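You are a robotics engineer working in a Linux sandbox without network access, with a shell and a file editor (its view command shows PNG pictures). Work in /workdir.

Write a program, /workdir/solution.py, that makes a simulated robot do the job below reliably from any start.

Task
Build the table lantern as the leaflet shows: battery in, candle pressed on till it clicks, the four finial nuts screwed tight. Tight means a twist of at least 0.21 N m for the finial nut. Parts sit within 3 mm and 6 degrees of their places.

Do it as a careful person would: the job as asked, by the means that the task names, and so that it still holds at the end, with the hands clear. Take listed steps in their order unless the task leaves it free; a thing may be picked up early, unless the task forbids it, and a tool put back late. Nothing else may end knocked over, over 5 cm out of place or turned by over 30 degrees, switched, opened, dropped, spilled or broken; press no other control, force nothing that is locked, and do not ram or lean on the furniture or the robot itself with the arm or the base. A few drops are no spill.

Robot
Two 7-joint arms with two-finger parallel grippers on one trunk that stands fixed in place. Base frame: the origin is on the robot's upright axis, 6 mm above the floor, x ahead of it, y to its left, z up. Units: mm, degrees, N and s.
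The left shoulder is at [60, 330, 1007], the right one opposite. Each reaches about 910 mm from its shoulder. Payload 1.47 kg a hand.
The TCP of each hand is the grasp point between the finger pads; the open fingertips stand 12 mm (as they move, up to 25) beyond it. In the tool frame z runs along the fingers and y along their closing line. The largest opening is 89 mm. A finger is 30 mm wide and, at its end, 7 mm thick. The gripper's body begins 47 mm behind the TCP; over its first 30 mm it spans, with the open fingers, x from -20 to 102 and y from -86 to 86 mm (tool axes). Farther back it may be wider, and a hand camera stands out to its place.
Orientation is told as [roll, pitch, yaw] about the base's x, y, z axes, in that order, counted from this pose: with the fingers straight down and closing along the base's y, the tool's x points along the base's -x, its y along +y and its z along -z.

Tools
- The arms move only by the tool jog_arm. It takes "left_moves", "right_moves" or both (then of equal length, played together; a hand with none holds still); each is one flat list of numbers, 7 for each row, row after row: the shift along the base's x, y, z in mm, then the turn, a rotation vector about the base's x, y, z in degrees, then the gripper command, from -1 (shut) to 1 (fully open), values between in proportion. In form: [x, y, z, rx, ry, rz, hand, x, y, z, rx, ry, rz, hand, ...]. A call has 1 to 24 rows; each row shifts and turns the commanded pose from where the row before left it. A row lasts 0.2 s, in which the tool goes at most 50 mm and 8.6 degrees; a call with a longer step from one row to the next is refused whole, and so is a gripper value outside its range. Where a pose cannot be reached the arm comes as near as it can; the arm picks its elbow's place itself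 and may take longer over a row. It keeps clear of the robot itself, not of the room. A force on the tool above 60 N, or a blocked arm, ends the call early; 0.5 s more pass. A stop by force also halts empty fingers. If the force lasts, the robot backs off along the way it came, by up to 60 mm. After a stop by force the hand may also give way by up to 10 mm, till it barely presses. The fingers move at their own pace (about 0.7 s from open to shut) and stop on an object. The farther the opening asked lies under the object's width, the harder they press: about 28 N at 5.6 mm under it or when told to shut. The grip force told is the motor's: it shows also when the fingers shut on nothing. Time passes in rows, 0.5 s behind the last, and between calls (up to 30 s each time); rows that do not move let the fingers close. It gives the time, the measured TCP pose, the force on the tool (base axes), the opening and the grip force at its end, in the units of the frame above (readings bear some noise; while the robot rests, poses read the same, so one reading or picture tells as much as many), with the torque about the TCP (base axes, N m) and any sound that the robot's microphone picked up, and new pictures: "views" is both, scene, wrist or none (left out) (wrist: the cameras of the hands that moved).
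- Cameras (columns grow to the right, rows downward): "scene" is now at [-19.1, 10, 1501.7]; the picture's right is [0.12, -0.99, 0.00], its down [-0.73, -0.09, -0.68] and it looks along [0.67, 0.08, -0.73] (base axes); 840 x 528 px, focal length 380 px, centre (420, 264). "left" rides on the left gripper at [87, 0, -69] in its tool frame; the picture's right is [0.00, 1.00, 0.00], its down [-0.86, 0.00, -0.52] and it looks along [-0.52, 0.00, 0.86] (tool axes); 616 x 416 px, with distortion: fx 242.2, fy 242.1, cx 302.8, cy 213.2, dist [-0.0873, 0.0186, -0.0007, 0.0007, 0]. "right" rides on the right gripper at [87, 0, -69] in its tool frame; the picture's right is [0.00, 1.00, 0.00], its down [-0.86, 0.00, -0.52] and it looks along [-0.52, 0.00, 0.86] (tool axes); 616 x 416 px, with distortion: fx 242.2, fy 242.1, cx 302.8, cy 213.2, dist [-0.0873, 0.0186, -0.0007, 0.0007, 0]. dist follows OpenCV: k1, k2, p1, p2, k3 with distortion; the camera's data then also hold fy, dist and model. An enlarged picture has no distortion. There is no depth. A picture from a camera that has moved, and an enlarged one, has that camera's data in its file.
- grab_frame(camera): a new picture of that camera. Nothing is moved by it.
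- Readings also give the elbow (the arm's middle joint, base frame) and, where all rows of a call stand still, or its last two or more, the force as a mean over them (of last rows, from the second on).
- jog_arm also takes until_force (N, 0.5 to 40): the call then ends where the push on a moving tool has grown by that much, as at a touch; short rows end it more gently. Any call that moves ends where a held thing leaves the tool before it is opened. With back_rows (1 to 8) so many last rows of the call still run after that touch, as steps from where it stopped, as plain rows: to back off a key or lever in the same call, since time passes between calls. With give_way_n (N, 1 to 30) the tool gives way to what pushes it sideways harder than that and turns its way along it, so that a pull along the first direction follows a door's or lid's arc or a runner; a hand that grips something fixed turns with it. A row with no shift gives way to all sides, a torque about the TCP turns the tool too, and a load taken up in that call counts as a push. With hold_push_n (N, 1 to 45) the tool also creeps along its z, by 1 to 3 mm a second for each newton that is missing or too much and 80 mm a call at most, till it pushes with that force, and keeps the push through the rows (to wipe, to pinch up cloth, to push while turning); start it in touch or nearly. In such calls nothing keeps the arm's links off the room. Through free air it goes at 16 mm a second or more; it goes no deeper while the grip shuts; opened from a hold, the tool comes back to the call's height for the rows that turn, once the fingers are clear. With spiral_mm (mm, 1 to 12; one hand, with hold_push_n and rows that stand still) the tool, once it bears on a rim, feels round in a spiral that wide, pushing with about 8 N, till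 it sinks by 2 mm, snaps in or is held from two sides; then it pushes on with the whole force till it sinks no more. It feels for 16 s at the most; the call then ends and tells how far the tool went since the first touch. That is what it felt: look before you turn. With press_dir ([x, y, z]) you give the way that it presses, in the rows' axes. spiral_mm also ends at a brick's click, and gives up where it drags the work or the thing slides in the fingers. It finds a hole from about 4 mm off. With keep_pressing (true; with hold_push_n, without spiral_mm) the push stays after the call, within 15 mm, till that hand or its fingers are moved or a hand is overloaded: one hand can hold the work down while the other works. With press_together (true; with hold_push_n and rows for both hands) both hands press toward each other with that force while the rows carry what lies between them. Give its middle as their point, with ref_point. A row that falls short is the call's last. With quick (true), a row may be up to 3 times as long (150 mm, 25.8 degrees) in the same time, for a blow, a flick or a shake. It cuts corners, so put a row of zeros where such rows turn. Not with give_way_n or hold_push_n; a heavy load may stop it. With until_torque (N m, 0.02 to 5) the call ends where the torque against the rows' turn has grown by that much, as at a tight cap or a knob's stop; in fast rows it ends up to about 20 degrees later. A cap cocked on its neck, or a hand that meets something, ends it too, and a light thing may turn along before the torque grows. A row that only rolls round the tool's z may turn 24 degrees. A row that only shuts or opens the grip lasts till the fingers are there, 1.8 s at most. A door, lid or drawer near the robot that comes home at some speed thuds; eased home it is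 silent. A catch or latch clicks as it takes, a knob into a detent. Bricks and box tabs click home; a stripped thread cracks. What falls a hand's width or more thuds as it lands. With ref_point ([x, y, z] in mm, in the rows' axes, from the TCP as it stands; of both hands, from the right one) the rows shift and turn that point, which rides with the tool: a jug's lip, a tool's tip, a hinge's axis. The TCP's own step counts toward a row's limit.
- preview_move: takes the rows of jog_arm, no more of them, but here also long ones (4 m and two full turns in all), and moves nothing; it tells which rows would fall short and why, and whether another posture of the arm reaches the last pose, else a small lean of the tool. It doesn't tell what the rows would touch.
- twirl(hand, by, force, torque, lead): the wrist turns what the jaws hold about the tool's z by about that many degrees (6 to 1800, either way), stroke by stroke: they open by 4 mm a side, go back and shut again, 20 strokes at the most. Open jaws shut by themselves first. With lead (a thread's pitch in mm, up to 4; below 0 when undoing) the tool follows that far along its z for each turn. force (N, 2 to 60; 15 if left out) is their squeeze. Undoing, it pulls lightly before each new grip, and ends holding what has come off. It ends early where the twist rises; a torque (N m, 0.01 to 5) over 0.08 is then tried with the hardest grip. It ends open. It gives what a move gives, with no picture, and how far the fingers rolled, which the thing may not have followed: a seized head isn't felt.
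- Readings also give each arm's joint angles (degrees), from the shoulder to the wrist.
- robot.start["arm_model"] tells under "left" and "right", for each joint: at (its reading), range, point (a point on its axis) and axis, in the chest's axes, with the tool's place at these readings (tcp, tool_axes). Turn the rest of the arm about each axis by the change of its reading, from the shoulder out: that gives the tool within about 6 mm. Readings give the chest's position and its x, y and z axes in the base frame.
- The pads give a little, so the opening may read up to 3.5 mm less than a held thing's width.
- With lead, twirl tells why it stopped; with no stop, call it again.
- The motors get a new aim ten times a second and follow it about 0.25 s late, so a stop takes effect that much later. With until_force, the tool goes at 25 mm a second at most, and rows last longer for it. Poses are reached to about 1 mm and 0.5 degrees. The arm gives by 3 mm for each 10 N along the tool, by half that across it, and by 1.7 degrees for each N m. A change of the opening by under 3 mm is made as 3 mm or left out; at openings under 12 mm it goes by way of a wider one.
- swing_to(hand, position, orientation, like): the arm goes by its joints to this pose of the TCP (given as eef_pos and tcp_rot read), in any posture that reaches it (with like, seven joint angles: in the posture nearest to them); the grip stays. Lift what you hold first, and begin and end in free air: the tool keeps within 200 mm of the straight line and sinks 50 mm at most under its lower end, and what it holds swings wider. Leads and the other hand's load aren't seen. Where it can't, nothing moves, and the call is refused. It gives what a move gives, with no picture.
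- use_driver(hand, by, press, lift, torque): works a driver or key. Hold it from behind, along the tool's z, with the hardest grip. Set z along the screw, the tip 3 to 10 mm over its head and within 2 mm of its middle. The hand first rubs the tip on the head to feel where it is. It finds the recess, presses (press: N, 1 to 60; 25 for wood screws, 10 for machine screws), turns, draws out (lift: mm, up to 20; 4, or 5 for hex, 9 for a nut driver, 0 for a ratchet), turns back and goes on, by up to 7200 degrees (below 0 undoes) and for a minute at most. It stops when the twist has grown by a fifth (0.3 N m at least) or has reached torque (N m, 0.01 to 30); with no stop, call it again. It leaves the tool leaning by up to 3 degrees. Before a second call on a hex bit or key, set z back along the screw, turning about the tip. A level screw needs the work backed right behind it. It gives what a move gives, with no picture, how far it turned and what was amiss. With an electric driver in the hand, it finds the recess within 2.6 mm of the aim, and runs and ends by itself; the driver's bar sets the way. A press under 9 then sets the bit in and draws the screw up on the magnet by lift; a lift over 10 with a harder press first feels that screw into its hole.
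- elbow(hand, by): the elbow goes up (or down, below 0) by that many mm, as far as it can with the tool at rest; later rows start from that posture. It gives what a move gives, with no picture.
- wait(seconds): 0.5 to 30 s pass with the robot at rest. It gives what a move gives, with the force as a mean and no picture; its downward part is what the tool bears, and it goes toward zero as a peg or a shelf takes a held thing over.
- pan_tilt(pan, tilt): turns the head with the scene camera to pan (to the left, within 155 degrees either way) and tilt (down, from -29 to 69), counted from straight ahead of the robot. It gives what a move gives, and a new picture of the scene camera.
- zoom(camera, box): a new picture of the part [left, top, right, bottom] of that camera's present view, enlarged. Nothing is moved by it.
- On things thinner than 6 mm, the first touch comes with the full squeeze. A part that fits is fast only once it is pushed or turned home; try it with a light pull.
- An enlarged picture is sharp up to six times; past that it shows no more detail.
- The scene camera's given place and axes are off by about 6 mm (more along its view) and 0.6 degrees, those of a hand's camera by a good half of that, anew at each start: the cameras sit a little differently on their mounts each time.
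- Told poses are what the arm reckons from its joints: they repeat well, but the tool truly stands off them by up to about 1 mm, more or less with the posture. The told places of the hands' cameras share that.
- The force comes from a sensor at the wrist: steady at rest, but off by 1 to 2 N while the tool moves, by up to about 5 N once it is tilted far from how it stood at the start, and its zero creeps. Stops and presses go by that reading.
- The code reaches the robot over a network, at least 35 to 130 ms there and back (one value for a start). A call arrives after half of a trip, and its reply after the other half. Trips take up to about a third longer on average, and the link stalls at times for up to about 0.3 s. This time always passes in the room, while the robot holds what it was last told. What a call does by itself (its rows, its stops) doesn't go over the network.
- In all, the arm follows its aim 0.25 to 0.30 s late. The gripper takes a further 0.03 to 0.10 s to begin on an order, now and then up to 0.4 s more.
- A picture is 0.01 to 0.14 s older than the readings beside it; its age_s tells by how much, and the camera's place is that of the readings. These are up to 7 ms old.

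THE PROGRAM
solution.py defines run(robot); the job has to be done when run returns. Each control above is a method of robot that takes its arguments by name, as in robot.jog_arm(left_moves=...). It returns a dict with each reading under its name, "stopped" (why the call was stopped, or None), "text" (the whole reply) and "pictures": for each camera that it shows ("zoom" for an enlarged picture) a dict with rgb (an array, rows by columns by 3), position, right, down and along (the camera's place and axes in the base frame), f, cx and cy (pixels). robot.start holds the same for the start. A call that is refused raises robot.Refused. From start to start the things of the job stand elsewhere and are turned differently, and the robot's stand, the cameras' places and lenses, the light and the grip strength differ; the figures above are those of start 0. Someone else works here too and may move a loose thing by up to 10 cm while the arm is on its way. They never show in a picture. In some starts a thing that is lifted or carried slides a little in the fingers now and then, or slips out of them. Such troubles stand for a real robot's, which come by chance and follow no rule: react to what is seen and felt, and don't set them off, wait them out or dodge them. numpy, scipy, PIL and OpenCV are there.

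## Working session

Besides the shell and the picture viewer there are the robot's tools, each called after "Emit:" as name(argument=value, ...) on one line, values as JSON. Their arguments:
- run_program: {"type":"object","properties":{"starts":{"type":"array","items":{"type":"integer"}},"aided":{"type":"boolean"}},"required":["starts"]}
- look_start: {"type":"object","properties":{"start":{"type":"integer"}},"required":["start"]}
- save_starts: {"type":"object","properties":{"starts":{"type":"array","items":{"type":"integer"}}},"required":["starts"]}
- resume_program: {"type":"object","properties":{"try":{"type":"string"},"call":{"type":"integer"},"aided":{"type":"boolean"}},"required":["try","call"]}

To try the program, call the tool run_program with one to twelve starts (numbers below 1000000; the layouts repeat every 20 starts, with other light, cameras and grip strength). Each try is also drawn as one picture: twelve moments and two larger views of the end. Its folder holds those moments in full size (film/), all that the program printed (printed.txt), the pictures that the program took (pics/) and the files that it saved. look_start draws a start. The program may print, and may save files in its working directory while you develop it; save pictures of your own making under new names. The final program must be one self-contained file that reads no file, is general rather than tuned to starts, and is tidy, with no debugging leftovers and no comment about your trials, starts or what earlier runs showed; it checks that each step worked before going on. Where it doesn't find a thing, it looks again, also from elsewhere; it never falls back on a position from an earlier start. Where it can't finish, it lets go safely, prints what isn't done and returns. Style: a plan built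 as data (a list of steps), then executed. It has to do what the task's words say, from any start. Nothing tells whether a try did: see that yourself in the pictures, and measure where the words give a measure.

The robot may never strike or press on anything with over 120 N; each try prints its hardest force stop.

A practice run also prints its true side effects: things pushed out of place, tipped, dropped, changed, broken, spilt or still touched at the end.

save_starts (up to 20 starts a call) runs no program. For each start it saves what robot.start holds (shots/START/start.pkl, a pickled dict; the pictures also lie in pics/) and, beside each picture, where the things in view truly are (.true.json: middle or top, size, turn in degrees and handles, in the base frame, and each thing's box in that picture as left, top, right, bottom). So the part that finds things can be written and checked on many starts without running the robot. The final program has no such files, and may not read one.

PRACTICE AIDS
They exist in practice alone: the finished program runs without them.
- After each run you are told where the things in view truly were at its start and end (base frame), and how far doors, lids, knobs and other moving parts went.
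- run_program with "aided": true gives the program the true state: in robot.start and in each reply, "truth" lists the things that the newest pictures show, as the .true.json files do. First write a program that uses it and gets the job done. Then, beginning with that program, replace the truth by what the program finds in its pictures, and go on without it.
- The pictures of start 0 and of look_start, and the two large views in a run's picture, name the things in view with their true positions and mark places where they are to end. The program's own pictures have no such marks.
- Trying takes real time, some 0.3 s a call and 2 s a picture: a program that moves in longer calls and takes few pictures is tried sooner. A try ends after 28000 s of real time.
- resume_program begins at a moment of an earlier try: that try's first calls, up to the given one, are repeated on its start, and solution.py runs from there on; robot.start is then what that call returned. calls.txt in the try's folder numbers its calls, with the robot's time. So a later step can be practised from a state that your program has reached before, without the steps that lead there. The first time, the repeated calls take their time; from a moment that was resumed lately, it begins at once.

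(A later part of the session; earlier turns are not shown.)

```bash
cd /workdir/dev; cat src/40_robot.py src/50_job.py
```

```text
# ---------------------------------------------------------------- the robot: hands and cameras

MARGIN = 8.0        # mm of stretch that an arm always keeps in hand
ROLL_LIMIT = 155.0
TILT_LIMIT = 100.0
TRUNK = 200.0       # the wrists stay at least this far ahead
OPEN = 89.0


class Setback(Exception):
    """Something did not work; the step may be tried again."""


class Impasse(Exception):
    """The job cannot go on."""


class Link:
    """The robot's controls, keeping the newest readings and what was heard."""

    def __init__(self, robot):
        self.robot, self.reading, self.sounds = robot, dict(robot.start), []

    def __call__(self, control, **arguments):
        try:
            reply = getattr(self.robot, control)(**arguments)
        except self.robot.Refused as refusal:
            raise Setback(f"{control} was refused: {refusal}") from refusal
        self.reading.update(reply)
        self.sounds += [str(reply["heard"])] if reply.get("heard") else []
        return reply


def fingertips(opening):
    """How far the fingertips stand beyond the TCP."""
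    return np.sqrt(55 ** 2 - (opening / 2 - 8.6) ** 2) - 30


@lru_cache
def hand_shape(opening, with_camera=True):
    shape, tip, half = Shape(5), fingertips(opening), opening / 2
    for side in (-1, 1):
        shape.block(32, 7, tip - 9, tip, 0, side * (half + 3.5)).block(32, 13.5, tip - 41, tip - 9, 0, side * (half + 6.75))
        shape.block(28, 24, -47, tip - 39, 0, side * (half + 14)).block(28, 30, -70, -35, 0, side * (40 + 0.36 * opening))
    shape.block(50, 104, -90, -47).block(63, 104, -125, -90).block(76, 104, -160, -125).block(26, 28, -122, -84, -43)
    shape.lathe([(50, -300, 1), (50, -160, 1)])
    if with_camera:
        shape.block(34, 28, -100, -67, 94).block(30, 16, -116, -90, 70).block(30, 16, -133, -107, 45)
    return shape


FOREARM = Shape(10).lathe([(55, -50, 1), (55, 300, 1)])


def pointing(yaw, lean=0.0):
    """The tool pointing down with its camera toward yaw, the fingers leaning that way by lean."""
    return turn(z=yaw) @ turn(y=-lean) @ DOWN


def lean_of(pose):
    """The rotation vector that tips a tool from straight down to this pose's direction."""
    axis = np.cross(-UP, pose[:3, 2])
    return axis / max(norm(axis), 1e-9) * tilt_of(pose @ DOWN)


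class Hand:
    def __init__(self, link, side):
        self.link, self.side = link, side
        model = link.reading["arm_model"][side]
        joints, axis = np.array(model["point"]), np.array(model["tool_axes"][2])
        self.shoulder = joints[0] + link.reading["chest position"]
        self.length = norm(joints[3] - joints[0]) + norm(joints[5] - joints[3])
        self.wrist_back = (model["tcp"] - joints[5]) @ axis
        self.wrist_aside = norm(np.cross(model["tcp"] - joints[5], axis))
        outside = np.sign(self.shoulder[1])
        self.parking = shift(*self.shoulder + (350, outside * 100, 90)) @ pointing(outside * 110, -33)
        self.camera = Camera(link, side, self)
        self.asked, self.tare = OPEN, np.zeros(3)
        self.load, self.hold = None, None
        self.failures = []      # poses at which this hand has had no luck

    @property
    def pose(self):
        pose = shift(*self.link.reading[self.side + "_eef_pos"])
        pose[:3, :3] = Rotation.from_euler("xyz", self.link.reading[self.side + "_tcp_rot"], degrees=True).as_matrix()
        return pose @ turn(y=180)

    @property
    def opening(self):
        return self.link.reading[self.side + "_grip_width"]

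    @property
    def force(self):
        return np.array(self.link.reading[self.side + "_contact_force"])

    @property
    def torque(self):
        return np.array(self.link.reading[self.side + "_wrist_torque"])

    def body(self, pose=None, opening=None, with_camera=True):
        shape = hand_shape(int(round(self.opening if opening is None else opening)), with_camera)
        return Body(shape, self.pose if pose is None else pose)

    def forearm(self, pose):
        """About where the wrist and the forearm are at this pose of the tool."""
        aside = np.cross(pose[:3, 2], carry(turn(z=self.outward(pose[:3, 3])), (0, 1, 0)))
        wrist = carry(pose, (0, 0, -self.wrist_back)) - self.wrist_aside * aside
        way = self.shoulder - wrist + np.sqrt(max(self.length ** 2 - norm(self.shoulder - wrist) ** 2, 0)) * UP
        return Body(FOREARM, upright(*wrist, heading(way)) @ turn(y=np.degrees(np.arccos(way[2] / norm(way)))))

    def outward(self, place):
        return heading(np.asarray(place)[:2] - self.shoulder[:2])

    def slack(self, pose):
        """How much farther the arm could stretch at this pose."""
        wrist = (pose[:3, 3] - self.shoulder) @ pose[:3, :3] - (0, 0, self.wrist_back)
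        return self.length - np.hypot(wrist[2], norm(wrist[:2]) - self.wrist_aside)

    def roll(self, pose):
        """About the last joint's angle: 0 where the camera stands on the side away from the shoulder."""
        return wrap(yaw_of(turn(*-lean_of(pose)) @ pose) - self.outward(pose[:3, 3]))

    def reaches(self, pose):
        """Whether the arm can take this pose. The more the tool leans, the less it can roll."""
        tilt = tilt_of(pose @ DOWN)
        if tilt > TILT_LIMIT or self.slack(pose) < MARGIN or carry(pose, (0, 0, -self.wrist_back))[0] < TRUNK:
            return False
        roll, sideways = self.roll(pose), carry(turn(z=-self.outward(pose[:3, 3])), lean_of(pose))[0]
        return (abs(roll) <= ROLL_LIMIT - 1.3 * max(tilt - 30, 0) and abs(roll + sideways) <= ROLL_LIMIT + 10
                and all(norm(step_between(pose, failure)) > 8 for failure in self.failures))

    def eased(self, pose, pivot):
        """The pose, leaning outward about pivot (tool frame) as far as the arm needs to reach it."""
        point = carry(pose, pivot)
        axis = carry(turn(z=self.outward(point)), (0, -1, 0))
        for _ in range(60):
            if self.slack(pose) >= MARGIN - 1:
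                break
            pose = shift(*point) @ turn(*axis) @ shift(*-point) @ pose
        return pose

    def jog(self, steps, **options):
        """Plays the steps as rows; returns why they were cut short, or None."""
        grip = 2 * self.asked / OPEN - 1
        for first in range(0, len(steps), 24):
            rows = [float(value) for step in steps[first:first + 24] for value in (*step, grip)]
            reply = self.link("jog_arm", **{self.side + "_moves": rows}, **options)
            if self.load is not None:
                self.load.pose = self.pose @ self.hold
                if self.opening < 1.2 or "left the tool" in str(reply["stopped"]):
                    part, self.load = self.load, None
                    raise Setback(f"the {part.kind.name} has slipped out of the fingers")
            if reply["stopped"] or "out of reach" in reply["text"]:
                return reply["stopped"] or "out of reach"
        return None

    def follow(self, poses, pace=45.0, **options):
        """Goes through the poses, by at most pace mm a row."""
        steps = []
        for start, end in zip([self.pose, *poses], poses):
            step = step_between(start, end)
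            count = max(1, int(np.ceil(max(norm(step[:3]) / pace, norm(step[3:]) / 8.4))))
            steps += [step / count] * count
        return self.jog(steps, **options)

    def move(self, offset, pace=45.0, **options):
        return self.follow([shift(*offset) @ self.pose], pace, **options)

    def settle(self, goal, point=(0, 0, 0), tolerance=0.3):
        """Nudges the tool till point (tool frame) stands where the goal puts it.

        The joints move in steps of about a millimetre at the tool, so tiny tilts are tried to land between them."""
        self.jog([np.zeros(6)])
        for attempt in range(8):
            miss = carry(goal, point) - carry(self.pose, point)
            if norm(miss) > 8:
                raise Setback(f"the {self.side} hand does not get to its place")
            if norm(miss[:2]) < tolerance * (1 + attempt / 12) and abs(miss[2]) < 0.9:
                break
            tilt = carry(turn(z=137 * attempt), (0.12, 0, 0)) * (attempt > 1)
            self.jog([np.r_[0.6 * miss, tilt], np.zeros(6)])

    def relax(self):
        """Gives way to what pushes the tool sideways."""
        for _ in range(4):
            push = (self.force - self.tare) * (1, 1, 0)
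            if norm(push) < 1.3:
                break
            self.jog([np.r_[0.25 * push * min(1, 5 / norm(push)), 0, 0, 0], np.zeros(6)])

    def press(self, force, done=lambda: False):
        """Presses straight down, a little harder each time, till it is done or has reached the force; then eases off."""
        for _ in range(30):
            push = self.force - self.tare
            if done() or push[2] > force or norm(self.force) > 54:
                break
            self.jog([np.r_[0.25 * push[:2], -2, 0, 0, 0], np.zeros(6)])
        log("pressed", self.force - self.tare, self.link.sounds)
        for _ in range(4):
            push = self.force - self.tare
            if push[2] > 3:
                self.jog([np.r_[push * (0.2, 0.2, 0.25), 0, 0, 0], np.zeros(6)])

    def grip(self, opening):
        if opening != self.asked:
            self.asked = opening
            self.jog([np.zeros(6)])

    def let_go(self):
        part, self.load = self.load, None
        self.grip(part.kind.width_along(self.hold[1, :3]) + part.kind.play)

    def rise(self, height, **options):
        """Goes straight up to this height, leaning outward where the arm is too short."""
        top = shift(z=max(height - self.pose[2, 3], 5)) @ self.pose
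        pivot = np.zeros(3) if self.load is None else self.hold[:3, 3]
        return self.follow([self.eased(pose, pivot) for pose in stretch(self.pose, top, 20)], **options)

    def course(self, goal):
        """Poses on the straight way to the goal, rolling the way round that the wrist allows."""
        ends = [np.r_[pose[:3, 3], lean_of(pose), self.roll(pose)] for pose in (self.pose, goal)]
        span = ends[1] - ends[0]
        count = int(np.ceil(max(norm(span[:3]) / 40, (norm(span[3:6]) + abs(span[6])) / 7.5, 1)))
        return [shift(*row[:3]) @ turn(*row[3:6]) @ pointing(row[6] + self.outward(row[:3]))
                for row in np.linspace(*ends, count + 1)]

    def cross(self, goal, things, headroom=18.0):
        """Goes up, across and down to the goal, clear of the things, with what it holds; tells whether it got there."""
        course = self.course(goal)
        tops = [carry(thing.pose, thing.shape.skin[::3]) for thing in things if thing is not self.load]
        tops = np.concatenate(tops + [np.zeros((1, 3))])
        moving = self.body().shape.skin[::4]
        pivot = np.zeros(3)
        if self.load is not None:
            moving, pivot = np.r_[moving, carry(self.hold, self.load.shape.skin[::3])], self.hold[:3, 3]
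        floor = cKDTree(tops[:, :2])
        height = -np.inf
        for pose in course:
            points = carry(pose, moving)
            pairs = cKDTree(points[:, :2]).sparse_distance_matrix(floor, 30, output_type="ndarray")
            if len(pairs):
                height = max(height, pose[2, 3] + (tops[pairs["j"], 2] - points[pairs["i"], 2]).max() + headroom)
        raised = [shift(z=max(0, height - pose[2, 3])) @ pose for pose in course]
        way = [*stretch(course[0], raised[0]), *raised[1:], *stretch(raised[-1], goal)]
        stopped = self.follow([self.eased(pose, pivot) for pose in way[:-1]] + [goal])
        if stopped not in (None, "out of reach"):
            raise Setback(f"the {self.side} hand was stopped on its way: {stopped}")
        return norm(step_between(self.pose, goal)) < 5

    def travel(self, goal, things):
        """Goes to the goal; where a joint comes to its end, it unfolds the arm at the side and tries anew."""
        if not self.cross(goal, things):
            self.cross(self.parking, things)
            self.park()
            if not self.cross(goal, things):
                self.failures.append(goal)
                raise Setback(f"the {self.side} hand does not get to its place")

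    def park(self):
        """Swings into the arm's usual posture at the side, from where its camera overlooks the table."""
        angles = Rotation.from_matrix((self.parking @ turn(y=180))[:3, :3]).as_euler("xyz", degrees=True)
        self.link("swing_to", hand=self.side, position=self.parking[:3, 3].tolist(), orientation=angles.tolist(),
                  like=[-27, -15, 0, 110, 0, 85, 0])


def stretch(start, end, pace=40.0):
    """Poses on the straight way after start, up to end; none where the two are the same."""
    step = step_between(start, end)
    count = int(np.ceil(norm(step[:3]) / pace - 1e-6))
    return [stepped(start, step * (index + 1) / count) for index in range(count)]


class Camera:
    def __init__(self, link, name, hand=None):
        self.link, self.name, self.hand = link, name, hand
        self.mount = Unknown(spread=(3, 3, 3, 0.35, 0.35, 0.35) if hand else (5, 5, 8, 0.6, 0.6, 0.6))
        self.note(link.reading["pictures"][name])

    def note(self, picture):
        self.focal, self.centre = picture["f"], np.array([picture["cx"], picture["cy"]])
        self.size = np.array(np.shape(picture["rgb"])[1::-1])
        self.bend = picture.get("dist", (0, 0))[:2]
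        self.seat = inv(self.hand.pose) @ camera_pose(picture) if self.hand else camera_pose(picture)

    def parked(self):
        """This camera with a mount error of its own, which takes up how the parked arm stands off its told pose."""
        camera = copy.copy(self)
        camera.mount = Unknown(self.mount.pose, (1, 1, 1, 0.2, 0.2, 0.2))
        return camera

    def view(self, points, screens, margin):
        """An enlarged picture of the points, with margin mm around them."""
        pose = (self.hand.pose @ self.seat if self.hand else self.seat) @ self.mount.pose
        seen = carry(inv(pose), points)
        depth = np.maximum(seen[:, 2:], 30)
        flat = np.clip(np.r_[seen[:, :2] - margin, seen[:, :2] + margin] / np.r_[depth, depth], -1.3, 1.3)
        square = (flat ** 2).sum(1, keepdims=True)
        pixels = self.centre + self.focal * flat * (1 + self.bend[0] * square + self.bend[1] * square ** 2)
        pixels = np.clip(pixels, 0, self.size)
        half = self.size / 2 * np.clip((np.ptp(pixels, axis=0) / self.size).max(), 1 / 6, 0.9)
        middle = np.clip((pixels.min(0) + pixels.max(0)) / 2, half, self.size - half)
        reply = self.link("zoom", camera=self.name, box=np.r_[middle - half, middle + half].tolist())
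        return View(reply["pictures"]["zoom"], self.mount, screens)
# ---------------------------------------------------------------- what is known about the table

SEEN, CLEARLY_SEEN = 0.45, 0.6              # least support for a thing to count as seen
STANDING = (5, 5, 0.5, 0, 0, 5)             # spread of a thing that stands at a known height
SAG = (0.4, 0.4, 0.4, 0.05, 0.05, 0.05)     # spread of a hand's camera about its told pose
FAR_SAG = (0.8, 0.8, 0.8, 0, 0, 0)          # and of a camera that watches from afar
TABLE_SEARCH = upright(700, 0, 740)         # middle of the room in which the kit is first looked for
EDGE, WHOLE_EDGE = (Shape(4).line((0, -half, 0), (0, half, 0)) for half in (110, 400))


class Job:
    def __init__(self, robot):
        self.link = Link(robot)
        self.hands = [Hand(self.link, side) for side in ("left", "right")]
        self.head = Camera(self.link, "scene")
        self.watchers = [self.head]
        self.table, self.lantern, self.stores = None, None, {}
        self.loose, self.lost, self.seated = [], [], []
        self.busy, self.way = None, None

    def things(self, but=None):
        return [thing for thing in (self.table, self.lantern, *self.stores.values(), *self.loose) if thing not in (None, but)]

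    def pieces(self):
        """The things with the lantern taken apart, so that each is of one colour."""
        seated = [Body(kind.shape, self.lantern.pose @ seat) for kind, seat in self.seated]
        return [*self.things(self.lantern), Body(BASE, self.lantern.pose), *seated]

    def vacant(self, places):
        return np.min([thing.gaps(np.add(places, 3 * UP)) for thing in self.things()], axis=0) > 1

    def lose(self, part):
        self.loose.remove(part)
        self.lost.append(part)

    def hands_for(self, place):
        return sorted(self.hands, key=lambda hand: norm(place - hand.shoulder))

    def use(self, hand):
        """Makes this the working hand, with the other one out of its way."""
        if self.busy is not hand:
            self.rest()
        self.busy = hand
        return hand

    def rest(self):
        if self.busy:
            self.busy.cross(self.busy.parking, self.things())
            self.busy.park()
            self.busy.grip(OPEN)
            self.busy = None

    def turn_head(self, pan):
        self.head.note(self.link("pan_tilt", pan=pan, tilt=48)["pictures"]["scene"])

    def look(self, camera, points, margin=8.0):
        screens = [hand.body(with_camera=hand is not camera.hand) for hand in self.hands if hand in (camera.hand, self.busy)]
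        return camera.view(points, screens, margin)

    def views(self, points, margin=12.0):
        """Pictures of the points from the working hand, the head and the parked hands."""
        self.link("wait", seconds=0.5)
        near = [self.look(self.busy.camera, points, margin)] if self.busy else []
        far = [self.look(camera, points, margin + 15) for camera in self.watchers if camera is self.head or camera.hand is not self.busy]
        for view in far:
            view.sag.expect(FAR_SAG)
        return near + far

    def look_from(self, hand, target, distance, yaw, lean):
        """Brings the hand's camera to look at the target from this distance."""
        focus = carry(hand.camera.seat, (0, 0, distance))
        self.use(hand).travel(hand.eased(shift(*target) @ pointing(yaw, lean) @ shift(*-focus), focus), self.things())
        self.link("wait", seconds=0.5)


def patch(middle, depth, width):
    """The corners of a level rectangle about this pose."""
    return carry(middle, [(depth / 2 * i, width / 2 * j, 0) for i, j in CORNERS])


def discover(job, shape, name):
    """Finds a large thing anywhere on the table with the head camera."""
    for pan, swing in ((0, 30), (15, 90), (-15, 180)):
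        if pan:
            job.turn_head(pan)
        middle = TABLE_SEARCH if job.table is None else upright(*TABLE_SEARCH[:2, 3], job.table.place[2])
        view = job.look(job.head, patch(middle, 500, 1160))
        poses = [middle @ turn(z=yaw) for yaw in range(-swing, swing + 1, 6)]
        for _, pose in search([view], shape, poses, (240, 540), 6, keep=3):
            body = Body(shape, pose)
            if track([job.look(job.head, body.corners, 20)], body, [], 12, 6, (5, 5, 2, 0, 0, 5)) > SEEN:
                return body
    raise Setback(f"the {name} was not found")


def survey(job):
    """Finds the base, the tray, the rack and the table's near edge."""
    for hand in job.hands:
        hand.park()
    job.turn_head(0)
    job.lantern = base = discover(job, BASE, "base")
    hand = job.use(job.hands[0])
    from_head = job.look(job.head, base.corners, 20)
    hand.travel(shift(*(base.place + (-200, 60, 330))) @ pointing(-20, 45), [])
    job.look_from(hand, base.place + 60 * UP, 400, hand.outward(base.place), 50)
    from_hand = job.look(hand.camera, base.corners, 40)
    before = base.pose
    if track([from_hand], base, [], 45, 4, (9, 9, 15, 0, 0, 5), rises=(-20, -10, 0, 10, 20)) < SEEN:
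        raise Setback("the hand's camera does not see the base")
    job.head.mount.pose = inv(from_head.told) @ shift(*base.place - before[:3, 3]) @ from_head.pose
    fit([from_hand, from_head], [base.expect((3, 3, 3, 0, 0, 2))], cameras=[job.head])
    job.table = Body(TABLE, find_edge(job, hand))
    job.rest()
    for store, shape in (("tray", TRAY), ("rack", RACK)):
        job.stores[store] = discover(job, stocked(store, shape), store)


def find_edge(job, hand):
    """The table's near edge: the first long line on the way from the base to the robot."""
    for back in (270, 340):
        edge = shift(*job.lantern.place * (1, 0.5, 1) - (back, 0, 0))
        job.look_from(hand, edge[:3, 3], 400, 0, 10)
        view = job.look(hand.camera, patch(edge, 220, 240))
        lines = search([view], EDGE, [edge @ turn(z=yaw) for yaw in range(-12, 13)], (100, 0.5), 2, keep=8)
        lines = [pose for score, pose in lines if score > 0.6]
        if lines:
            return max(lines, key=lambda pose: pose[0, 3])
    raise Setback("the table's edge was not found")


def relocate(job, body, name):
    """Brings the pose of the lantern, the tray or the rack up to date, wherever it has gone."""
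    before, trials = upright(*body.place[:2], job.table.place[2], yaw_of(body.pose)), []
    for reach, swing in ((12, 6), (36, 18), (130, 45)):
        body.pose = before
        trials.append((track(job.views(body.corners, reach), body, job.things(), reach, swing, STANDING), body.pose))
        agreed = len(trials) > 1 and norm(step_between(trials[-2][1], body.pose)) < 3
        if trials[-1][0] > (SEEN if agreed else CLEARLY_SEEN):
            break
    share, body.pose = max(trials, key=lambda trial: trial[0])
    if share < SEEN:
        body.pose = before
        raise Setback(f"the {name} was not found")


# ---------------------------------------------------------------- drawing the base within reach

TRAIL = 0.0042      # degrees by which the base swings round for each mm of pull and mm of lever


def choose_workplace(job):
    """Near the table's edge, between the arms and clear of the tray and the rack."""
    places = []
    for y in range(-60, 101, 5):
        x = max(carry(job.table.pose, (0, y + side - job.table.place[1], 0))[0] for side in (-75, 75)) + 80
        pose = upright(max(x, 560), y, job.table.place[2])
        places.append((Body(BASE, pose).gap(job.stores.values(), 30) - abs(y - 10) / 2, pose))
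    return max(places, key=lambda place: place[0])[1]


def rod_grasp(job, rod, pull):
    """A hand and a pose from which to pinch this rod and pull it, so low down that the base does not tip."""
    options = []
    for hand, yaw, lean in itertools.product(job.hands, range(-45, 46, 15), (62, 68)):
        pose = shift(*rod) @ pointing(yaw, lean) @ shift(z=-10)
        back = carry(turn(z=yaw), (-55, 0, 15))
        stations = [shift(*offset) @ pose for offset in (0 * back, back, pull, pull + back)]
        if all(hand.reaches(station) for station in stations):
            room = min(hand.body(station, 35).gap(job.things(job.lantern), 25) for station in stations)
            room = min(room, hand.body(pose, 35).gap([job.lantern], 25) + 15)
            options.append((room + 6 * (hand is job.busy) - abs(yaw) / 15 - lean / 6, room, hand, pose, back))
    _, room, hand, pose, back = max(options, key=lambda option: option[0], default=(0, 0, None, None, None))
    if room < 5:
        raise Setback("no hand can get at the base")
    return job.use(hand), pose, back


def draw_base(job):
    """Walks the base to the workplace, pulling its two near rods in turn."""
    lantern, workplace, height = job.lantern, choose_workplace(job), 70
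    for _ in range(24):
        relocate(job, lantern, "base")
        square = upright(*lantern.place, wrap(yaw_of(lantern.pose), 90))
        near = [(-ROD, ROD, height), (-ROD, -ROD, height)]
        rods = carry(square, near)
        lags = (carry(workplace, near) - rods) * (1, 1, 0)
        first, second = np.argsort(-norm(lags, axis=1))
        if norm(lags[first]) < 9:
            lantern.pose = square
            job.rest()
            return
        pull = lags[first] * min(1, 1 - (norm(lags[second]) - 36) / norm(lags[first]))
        hand, pose, back = rod_grasp(job, rods[first], pull)
        hand.grip(35)
        if norm(hand.pose[:3, 3] - pose[:3, 3]) < 160 and hand.pose[0, 3] < pose[0, 3] - 20:
            hand.follow([shift(*back) @ pose], 25)
        else:
            hand.travel(shift(*back) @ pose, job.things())
        if hand.follow([pose], 12, until_force=5):
            height = min(height + 4, 82)
        else:
            hand.grip(0)
            if 3 < hand.opening < 9:
                hand.move(pull, 10)
                swing = TRAIL * np.cross(rods[first] - lantern.place, pull)[2]
                lantern.pose = shift(*rods[first] + pull) @ turn(z=swing) @ shift(*-rods[first]) @ lantern.pose
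            hand.grip(35)
        hand.move(back, 20)
    raise Setback("the base does not come to the workplace")


def calibrate(job):
    """Learns how the three cameras sit on their mounts from several views of the base, the tray and the rack."""
    lantern, views = job.lantern, []
    for hand, (store, whole) in zip(job.hands, job.stores.items()):
        job.look_from(hand, whole.place + 30 * UP, 380, hand.outward(whole.place), 25)
        of_store, of_base = job.look(hand.camera, whole.corners, 20), []
        for roll, lean, distance in ((-100, 8, 290), (100, 8, 290), (0, 8, 290), (0, 60, 330)):
            job.look_from(hand, lantern.place + 70 * UP, distance, hand.outward(lantern.place) + roll, lean)
            of_base += [job.look(hand.camera, points) for points in (lantern.corners, lantern.corners[::2])]
            of_base[-1].sag = of_base[-2].sag.expect(SAG)
        fit(of_base, [lantern.expect((4, 4, 4, 0, 0, 2))], job.things(), slack=6, cameras=[hand.camera])
        if support(of_base, lantern) < SEEN:
            hand.camera.mount.pose = np.eye(4)
            raise Setback("the base is not where it was")
        whole.pose = upright(*whole.place[:2], lantern.place[2], yaw_of(whole.pose))
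        if track([of_store], whole, [lantern], 16, 2, STANDING) < SEEN:
            raise Setback(f"the {store} is not where it was")
        of_store.sag.expect(SAG)
        views += [*of_base, of_store]
    job.rest()
    bodies = [lantern, *job.stores.values()]
    job.watchers = [job.head] + [hand.camera.parked() for hand in job.hands]
    for camera in job.watchers:
        from_afar = [job.look(camera, body.corners, 15) for body in bodies]
        fit(from_afar, [body.hold_fixed() for body in bodies], slack=8 if camera is job.head else 4, cameras=[camera])
        views += from_afar
    cameras = job.watchers + [hand.camera for hand in job.hands]
    fit(views, [body.expect((2, 2, 1, 0, 0, 1)) for body in bodies], slack=2, cameras=cameras)
    edge = Body(WHOLE_EDGE, shift(z=lantern.place[2] - job.table.place[2]) @ job.table.pose, (4, 0, 0, 0, 0, 0.7))
    fit([job.look(camera, edge.corners, 15) for camera in job.watchers], [edge], slack=6)
    job.table.pose = edge.pose
    job.stores["tray"].shape, job.stores["rack"].shape = TRAY, RACK
    job.loose = [Part(kind, job.stores[kind.store].pose @ home) for kind in KINDS for home in kind.homes]
```

```bash
cd /workdir/dev; cat src/55_find.py
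```

```text
# ---------------------------------------------------------------- finding parts that have been moved or dropped

ROOM = np.array([400.0, 400.0, 260.0])      # the table is searched in rooms of this size
AREAS = [(x, y, 0) for x in (110, 310) for y in (500, 250, 0, -250, -500)]


def floor_under(things, places):
    """The height of what a part at each of the places would rest on; 0 beside the table."""
    floors = np.zeros(len(places))
    for thing in things:
        spots = carry(inv(thing.pose), places)[:, :2]
        for low, high in thing.shape.boxes:
            if (high - low)[:2].min() > 100:
                over = ((spots > low[:2]) & (spots < high[:2])).all(1)
                floors[over] = np.maximum(floors[over], thing.place[2] + high[2])
    return floors


def bed_down(job, part):
    """Takes the errors of sight out of a fallen part's pose: what is nearly level is level, and it rests on its floor."""
    pose = max((part.pose @ spin for spin in part.kind.symmetries), key=lambda pose: round(pose[2, 2], 1))
    axis = max([*pose[:3, :3].T, *-pose[:3, :3].T], key=lambda axis: axis[2])
    if not part.kind.fold and abs(pose[2, 2]) < 0.997:
        pose = pose @ turn(z=heading(pose[2, :2]))
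        axis = pose[:3, 0]
    if norm(axis[:2]) * norm(np.ptp(part.shape.corners, axis=0)) < 3.5:
        pose = shift(*part.middle) @ turn(*np.degrees(np.cross(axis, UP))) @ shift(*-part.middle) @ pose
    skin = carry(pose, part.shape.skin)
    lifts = floor_under(job.things(part), skin) - skin[:, 2]
    part.pose = shift(z=max(lifts[np.abs(lifts) < 3], default=0)) @ pose


def suspects(job, kind, views, area):
    """Lists of poses, one for each place at which the views may show a part of this kind."""
    shape, reach = kind.shape, norm(np.ptp(kind.shape.corners, axis=0)) / 2 + 20
    if not kind.fold:
        restings = [np.eye(4)] + [kind.lying(yaw) for yaw in range(0, 360, 20) if kind.topples]
        poses = [shift(*area + floor * UP) @ pose for floor in (0, PLATE) for pose in restings]
        places = [Body(shape, pose) for _, pose in search(views[-2:], shape, poses, 144, 4, keep=2, admit=job.vacant)]
    else:
        places = []
    for place in distinct(shape, fill_room(views, shape, area - ROOM * (0.5, 0.5, 0), ROOM, 4, breed=False), reach - 10, 6) + places:
        poses = fill_room(views, shape, place.middle - reach, np.full(3, 2 * reach), reach / 40, breed=True)
        poses = [place.pose] + [body.pose for body in distinct(shape, poses, 2.5, 6)]
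        yield poses + [pose @ mistake for pose in poses[:3] for mistake in kind.mistakes]


def search_area(job, part, area):
    """Looks for the part about this place, from afar and from above; tells whether it is there."""
    points = np.r_[patch(shift(*area), 300, 300), patch(shift(*area + 60 * UP), 300, 300)]
    hand = job.hands_for(area)[0]
    job.rest()
    views = job.views(points, 0)
    for roll, lean in ((-70, 10), (0, 25)):
        job.look_from(hand, area + 20 * UP, 380, hand.outward(area) + roll * np.sign(hand.shoulder[1]), lean)
        views.append(job.look(hand.camera, points, 0))
    for view in views:
        view.compare(job.pieces())
    for poses in suspects(job, part.kind, views, area):
        trial = Body(part.shape, poses[0])
        if fit_best(views, trial, poses, job.things(), part.kind.tumbled, 3) > SEEN + 0.03 and job.vacant([trial.middle])[0]:
            if fit_best(job.views(trial.corners) + views[-2:-1], trial, [trial.pose, *poses], job.things(), part.kind.tumbled, 3) > CLEARLY_SEEN:
                part.pose = trial.pose
                return True
    return False


def hunt(job, part):
    """Searches the table for a lost part, beginning where it was last."""
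    last = np.r_[part.middle[:2], job.table.place[2]]
    areas = sorted(carry(job.table.pose, AREAS), key=lambda area: norm(area - last))
    if not any(search_area(job, part, area) for area in [last, *areas, last]):
        raise Impasse(f"the {part.kind.name} is nowhere to be found")
    bed_down(job, part)
    job.lost.remove(part)
    job.loose.append(part)


def take_stock(job):
    """Looks where the lantern, the tray and the rack now stand, and finds what is lost."""
    job.rest()
    relocate(job, job.lantern, "lantern")
    for name, store in job.stores.items():
        before, riders = store.pose, [part for part in job.loose if store.gaps([part.place])[0] < 9]
        relocate(job, store, name)
        if store.shape.apart(before, store.pose) < 3:
            store.pose = before
        for part in riders:
            part.pose = store.pose @ inv(before) @ part.pose
    for part in list(job.lost):
        hunt(job, part)


def sight_loose(job, part):
    """Looks closely at a waiting part; it counts as lost if it is not about where it was."""
    before, views = part.pose, job.views(part.corners)
    part.pose = part.straightened
    if track(views, part, job.things(), 8, part.swing, part.freedom) < SEEN:
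        part.pose = before
        job.lose(part)
        raise Setback(f"the {part.kind.name} is not where it was")
    if part.kind is BATTERY:
        nubs = [Body(NUB, pose) for pose in (part.pose, part.pose @ BATTERY.inverted)]
        right, wrong = (support(views[:1], nub) if len(views[0].visible(nub)) else 0.3 for nub in nubs)
        log("nub", right, wrong)
        if wrong > right:
            part.pose = nubs[1].pose
            raise Setback("the battery lies the other way round")
```

```bash
cd /workdir/dev; cat src/60_take.py src/65_push.py
```

```text
# ---------------------------------------------------------------- choosing a grip

BRINK = 14.0        # a board that lies over the table's edge keeps its middle this far inside


@dataclass
class Way:
    """How a part is handled: by which hand, its pose in the tool frame, and how it is turned when taken and when put."""
    part: Part
    hand: Hand
    hold: np.ndarray
    take: np.ndarray = None
    put: np.ndarray = None
    fall: float = 0.0
    placed: bool = False

    @property
    def width(self):
        return self.part.kind.width_along(self.hold[1, :3])

    @property
    def gape(self):
        return self.width + self.part.kind.play


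def hold_for(kind, grip, lean):
    """The part's pose in the tool frame, from where the fingertips' lowest corner has to be."""
    sin, cos, span = np.sin(np.radians(lean)), np.cos(np.radians(lean)), kind.shoulder - kind.tips
    corner = max((span / 2 - 16 * sin) * sin / cos - 16 * cos, -0.22 * span * cos / max(sin, 1e-6)), 0, kind.tips
    return inv(shift(*grip) @ shift(*corner) @ pointing(0, lean) @ shift(16, 0, -fingertips(kind.width)))


def usual_ways(job, part, leans):
    return [Way(part, hand, hold_for(part.kind, grip, lean))
            for hand in job.hands_for(part.place) for grip in part.kind.grips for lean in leans]


def makeshift_ways(job, part, pose):
    """Ways to take a part that lies anyhow: from every side, as deep as the things around it allow. The best come first."""
    kind, options = part.kind, []
    things = [thing for thing in job.things(part) if Body(kind.shape, pose).gap([thing], 50) < 50]
    for take, (facing, spots, bite), lean in itertools.product(kind.symmetries, kind.faces, range(0, 360, 15)):
        frame, width = facing @ turn(y=lean), kind.width_along(facing[:3, 1])
        tool = pose @ take @ frame
        if tilt_of(tool @ DOWN) > TILT_LIMIT:
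            continue
        xs, _, zs = carry(inv(frame), spots).T
        sides = np.linspace(xs.min() - 8, xs.max() + 8, 9)
        covered = np.abs(xs - sides[:, None]) < 14.5
        firsts = np.where(covered, zs, np.inf).min(1)
        ys = np.linspace(width / 2 + 2.5, (width + kind.play) / 2 + 7, 4)
        starts = [(side + x, y, first - 25) for side, first in zip(sides, firsts) for x in range(-16, 17, 4) for y in (*ys, *-ys)]
        starts, rays = carry(tool, starts), np.tile(tool[:3, 2], (len(starts), 1))
        rooms = np.min([thing.hits(starts, rays, 1.4) for thing in things], axis=0).reshape(len(sides), -1).min(1) - 25
        for side, under, first, room in zip(sides, covered, firsts, rooms):
            tips = min(first + min(room, 20), zs[under].max() + 8)
            held = under & (zs < tips - bite)
            span = np.hypot(np.ptp(xs[held]), np.ptp(zs[held])) if held.any() else 0
            if span >= 6:
                ease = min(span, 20) + 2 * min(tips - first, 10) - (tilt_of(tool @ DOWN) / 18) ** 2 - (tilt_of(frame @ DOWN) / 35) ** 2
                options.append((ease, take, inv(frame @ shift(side, 0, tips - fingertips(width)))))
    options.sort(key=lambda option: -option[0])
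    return [Way(part, hand, hold, take) for _, take, hold in options for hand in job.hands_for(pose[:3, 3])]


def approach(tool):
    """From where the hand comes to this pose: a finger that has to get under a part comes along its own axis."""
    return tool @ shift(z=-40 * (abs(tool[2, 1]) > 0.15))


def merit(job, way, pose, rise=12.0):
    """How well the hand can hold the part at this pose and rise from there; None where it cannot."""
    hand, things = way.hand, job.things(way.part)
    tool = pose @ inv(way.hold)
    top, near = shift(z=rise) @ tool, approach(tool)
    if not all(map(hand.reaches, (tool, top, near))) or hand.body(tool, way.gape).gap(things, 2) < 1.2:
        return None
    room = hand.body(shift(z=8) @ near, way.gape).gap(things, 10)
    passage = (hand.body(shift(z=height) @ near, way.gape) for height in (0, 30, 70, 120))
    if room < 4 or hand.forearm(tool).gap(things, 5) < 5 or any(body.gap([*things, Body(way.part.shape, pose)], 1) < 1 for body in passage):
        return None
    return 3 * room + min(hand.slack(tool), hand.slack(top), 25) - abs(hand.roll(tool)) / 10


def best_of(options):
    """The option of the highest merit among (merit, option) pairs, or None."""
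    return max((pair for pair in options if pair[0] is not None), key=lambda pair: pair[0], default=(None, None))[1]


def plan_take(job, way, pose):
    """Tells whether the part can be taken at this pose. Boards sit loosely in their slots, so the hand may tip them a little."""
    kind = way.part.kind
    for tips in ((0,), (-3, 3)) if kind.store == "rack" else ((0,),):
        takes = [spin @ turn(x=tip) for spin in kind.symmetries for tip in tips]
        way.take = best_of((merit(job, way, pose @ take), take) for take in takes)
        if way.take is not None:
            return True
    return False


def plan_put(job, way, seat):
    """Tells whether the part can be led to the seat, or so near it that it slides home by itself."""
    kind = way.part.kind
    for fall in np.arange(0, kind.fall + 1, 5):
        lowest, rise = job.lantern.pose @ seat @ shift(z=fall), kind.gates[0] + 6 - fall
        put = best_of((merit(job, way, lowest @ spin, rise), spin) for spin in kind.turns)
        if put is not None:
            way.put, way.fall = put, fall + 3 * (fall > 0)
            return True
    return False


def direct_way(job, part, pose, seat):
    """A way to take the part at this pose and to seat it in the same grip, or None."""
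    ways = usual_ways(job, part, part.kind.leans)
    return next((way for way in ways if plan_take(job, way, pose) and plan_put(job, way, seat)), None)


def any_ways(job, part, pose):
    """All ways in which the part can be taken at this pose."""
    yield from (way for way in usual_ways(job, part, (0, 10, 20, 30, 45)) if plan_take(job, way, pose))
    yield from (way for way in makeshift_ways(job, part, pose) if merit(job, way, pose @ way.take) is not None)


def free_spots(job, part, standing):
    """Poses in easy reach at which the part would stand or lie freely, the nearest first.

    Boards stand in the rack, or lie over the table's edge, where their faces can be gripped."""
    kind, things, table = part.kind, job.things(part), job.table.pose
    spots = [job.stores[kind.store].pose @ home for home in kind.homes if standing]
    if kind.store == "rack":
        spots += [table @ shift(BRINK, y) @ kind.lying(yaw) for y in range(-540, 541, 60) for yaw in (45, 135) if not standing]
    else:
        restings = [np.eye(4)] if standing else [kind.lying(yaw) for yaw in range(0, 360, 90) if kind.topples]
        for x, y, resting in itertools.product(range(30, 260, 20), range(-300, 401, 20), restings):
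            spot = table @ shift(x, y)
            floors = floor_under(things, patch(spot, *np.ptp(carry(resting, kind.shape.corners)[:, :2], axis=0) + 20))
            if np.ptp(floors) < 1 and abs(floors[0] - spot[2, 3]) < PLATE + 2 and x > 0.7 * kind.height:
                spots.append(shift(z=floors[0] - spot[2, 3]) @ spot @ resting)
    free = []
    for spot in sorted(spots, key=lambda spot: norm(spot[:3, 3] - part.place)):
        if (max(hand.slack(shift(*spot[:3, 3] + 40 * UP) @ DOWN) for hand in job.hands) > 3 * MARGIN
                and all(norm(step_between(spot, other)) > 35 for other in free)
                and Body(kind.shape, shift(z=7 if kind.store == "tray" else 17) @ spot).gap(things, 7) > 6):
            free.append(spot)
    return free


def plan_rest(job, way, spots, seat):
    """The first of the spots at which the part can be put down and taken anew for its seat, and its pose as it is let go.

    Squat parts may be let go leaning, since they right themselves. Spots that lead nowhere are struck from the list."""
    part, kind = way.part, way.part.kind
    leans = (0, 25, -25) if kind in (BATTERY, NUT) and spots and tilt_of(spots[0]) < 1 and tilt_of(way.hold @ DOWN) > 50 else (0,)
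    fingers = way.hand.body(inv(way.hold), way.gape)
    fingers = carry(fingers.pose, fingers.shape.skin[fingers.shape.skin[:, 2] > -20])
    for lean, spot in itertools.product(leans, spots[:]):
        poses = [spot @ spin @ shift(z=kind.width / 2 * np.sin(np.radians(abs(lean)))) @ turn(y=lean) for spin in kind.turns]
        floor = Body(kind.shape, spot).corners[:, 2].min()
        pose = best_of((merit(job, way, pose), pose) for pose in poses if (fingers @ pose[2, :3]).min() + pose[2, 3] > floor + 1)
        if pose is not None:
            if seat is None or direct_way(job, part, spot, seat) or tilt_of(spot) > 1 and relay_way(job, part, spot, seat, (True,)):
                return spot, pose
            spots[:] = [other for other in spots if other is not spot]
    return None


def relay_way(job, part, pose, seat, stances=(True, False)):
    """A way to take the part at this pose and to put it down, standing or else lying, where it can be gripped better."""
    for standing in stances:
        spots = free_spots(job, part, standing)
        for way in any_ways(job, part, pose):
            if plan_rest(job, way, spots, seat):
                return way
    return None


def choose_way(job, parts, seat):
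    ways = (plan(job, part, part.straightened, seat) for plan in (direct_way, relay_way) for part in parts)
    return next(filter(None, ways), None)
# ---------------------------------------------------------------- pushing a part to where it can be gripped

STRIDE = 5.0


class Relief:
    """The heights of the things on the table, as seen from above."""
    CORNER, CELL, CELLS = np.array([300.0, -760.0]), 2.0, (340, 760)

    def __init__(self, things):
        self.heights = np.zeros(self.CELLS, np.float32)
        for index in range(self.CELLS[0]):
            cells = np.c_[np.full(self.CELLS[1], index), np.arange(self.CELLS[1])]
            starts, rays = np.c_[self.CORNER + self.CELL * cells, np.full(len(cells), 2000)], np.tile(-UP, (len(cells), 1))
            self.heights[index] = 2000 - np.min([thing.hits(starts, rays) for thing in things], axis=0, initial=2000)
        self.swollen = cv2.dilate(self.heights, np.ones((3, 3)))

    def lift(self, points, wary=False):
        """How far the points have to be raised to rest on the things; wary keeps them clear of steps."""
        cells = np.clip(np.round((points[:, :2] - self.CORNER) / self.CELL), 0, np.subtract(self.CELLS, 1)).astype(int)
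        return ((self.swollen if wary else self.heights)[cells[:, 0], cells[:, 1]] - points[:, 2]).max()


def underside(body, pitch, inset=0):
    """Points of the body as seen from below, without the outermost inset rows."""
    low, high = body.corners.min(0) - pitch, body.corners.max(0) + pitch
    xs, ys = np.mgrid[low[0]:high[0]:pitch, low[1]:high[1]:pitch]
    zs = body.hits(np.c_[xs.ravel(), ys.ravel(), 0 * xs.ravel()], np.tile(UP, (xs.size, 1))).reshape(xs.shape)
    return np.dstack([xs, ys, zs])[cv2.erode(np.isfinite(zs).astype(np.uint8), np.ones((2 * inset + 1,) * 2)) > 0]


@dataclass
class Push:
    """A hand that stands behind a part: its fingertips are at height 0 and have to stay under the brim."""
    hand: Hand
    opening: float
    tool: np.ndarray
    toward: np.ndarray
    brim: float
    below: np.ndarray
    toll: float


def pushes(job, part):
    """How the fingers may stand behind the part, for pushes along and across the large thing nearest to it."""
    skin = carry(part.pose, part.shape.skin)
    square = yaw_of(min([job.lantern, *job.stores.values()], key=lambda thing: thing.gaps([part.middle])[0]).pose)
    stances = ((0, 44), (180, 44), (90, 0), (-90, 0), (0, 0), (180, 0))
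    for hand, angle, (rank, (roll, opening)), lean in itertools.product(job.hands, range(0, 360, 45), enumerate(stances), (0, 15, 35)):
        frame = upright(*part.middle[:2], 0, square + angle)
        tool = turn(*carry(turn(z=hand.outward(part.middle)), (0, -lean, 0))) @ pointing(square + angle + roll)
        fingers = carry(tool, hand_shape(opening).skin)
        tips = fingers[hand_shape(opening).skin[:, 2] > fingertips(opening) - 10] @ frame[:3, :3]
        xs, ys, zs = carry(inv(frame), skin).T
        ahead = np.abs(ys) < np.ptp(tips[:, 1]) / 2
        if not ahead.any() or np.ptp(ys) < opening + 25 * (opening > 0):
            continue
        place = carry(frame, (xs[ahead].min() - 4 - tips[:, 0].max(), -tips[:, 1].mean(), -fingers[:, 2].min()))
        tool, brim = shift(*place) @ tool, zs[ahead & (xs < xs[ahead].min() + 6)].max() - 2.5
        if (abs(hand.roll(tool)) < ROLL_LIMIT and not (opening and abs(tool[2, 1]) > 0.03)
                and hand.body(shift(z=brim) @ tool, opening).gap([part], 1) == 1):
            below = np.r_[underside(hand.body(tool, opening), 5), (fingers + place)[fingers[:, 2] + place[2] < 45]]
            yield Push(hand, opening, tool, frame[:3, 0], brim, below, 40 + lean + 8 * (rank // 2))


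def strokes(job, part, relief, push, offset):
    """For the part moved by offset: how far this push can take it, and at which height of the fingertips."""
    inside = carry(inv(job.table.pose), part.middle + offset)[0]
    brink = BRINK if part.kind.store == "rack" else min(inside, 70)
    level, low, high = relief.lift(part.below + offset), 0, np.inf
    for length in np.arange(0, 91, STRIDE):
        moved = offset + length * push.toward
        before, level = level, relief.lift(part.below + moved)
        low, high = max(low, relief.lift(push.below + moved, wary=True) + 1.5), min(high, push.brim + level)
        if (level > before + 1.5 or low > high or carry(inv(job.table.pose), part.middle + moved)[0] < brink
                or not push.hand.reaches(shift(*moved + low * UP) @ push.tool)):
            return
        yield length, max(low, high - 8)


def plan_push(job, part):
    """The first push, with its length and height, on the shortest way to a place where the part can be gripped."""
    relief, choices, order = Relief(job.things(part)), list(pushes(job, part)), itertools.count()
    part.below = underside(part, 2, inset=1)
    queue, visited = [(0, next(order), 0, np.zeros(3), None)], set()
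    while queue and len(visited) < 400 and len(part.below):
        _, _, cost, offset, first = heapq.heappop(queue)
        inside, along, _ = carry(inv(job.table.pose), part.middle + offset)
        if (inside // 10, along // 20) in visited:
            continue
        visited.add((inside // 10, along // 20))
        if first and (part.kind is not PANEL or inside < BRINK + 10):
            if any(any_ways(job, part, shift(*offset + relief.lift(part.below + offset) * UP) @ part.pose)):
                log("push to", offset, cost, len(visited))
                return first
        for push in choices:
            possible = list(strokes(job, part, relief, push, offset))[1:]
            for length, height in possible[5::6] + possible[-1:]:
                total, moved = cost + push.toll + length, offset + length * push.toward
                rest = 1.5 * carry(inv(job.table.pose), part.middle + moved)[0] * (part.kind is PANEL)
                heapq.heappush(queue, (total + rest, next(order), total, moved, first or (push, length, height)))
    raise Setback(f"the {part.kind.name} lies where it cannot be gripped")


def shove(job, part):
    """Pushes the part a little way with the fingertips, which first feel for what is under them, and finds it again."""
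    push, length, height = plan_push(job, part)
    hand, tool = job.use(push.hand), shift(z=height) @ push.tool
    log("shove", hand.side, push.opening, to_vector(tool), push.toward, length, height - job.table.place[2])
    hand.grip(push.opening)
    hand.travel(hand.eased(shift(z=part.corners[:, 2].max() + 25 - height) @ tool, (0, 0, 25)), job.things())
    if hand.follow([shift(z=5) @ tool], 4, until_force=5):
        hand.failures.append(tool)
    else:
        if hand.follow([shift(z=-3) @ tool], 1, until_force=3):
            hand.move(2.5 * UP)
        hand.move((length + 4) * push.toward, 5, until_force=10)
        hand.move(4 * UP - 5 * push.toward)
    job.lose(part)
    take_stock(job)
```

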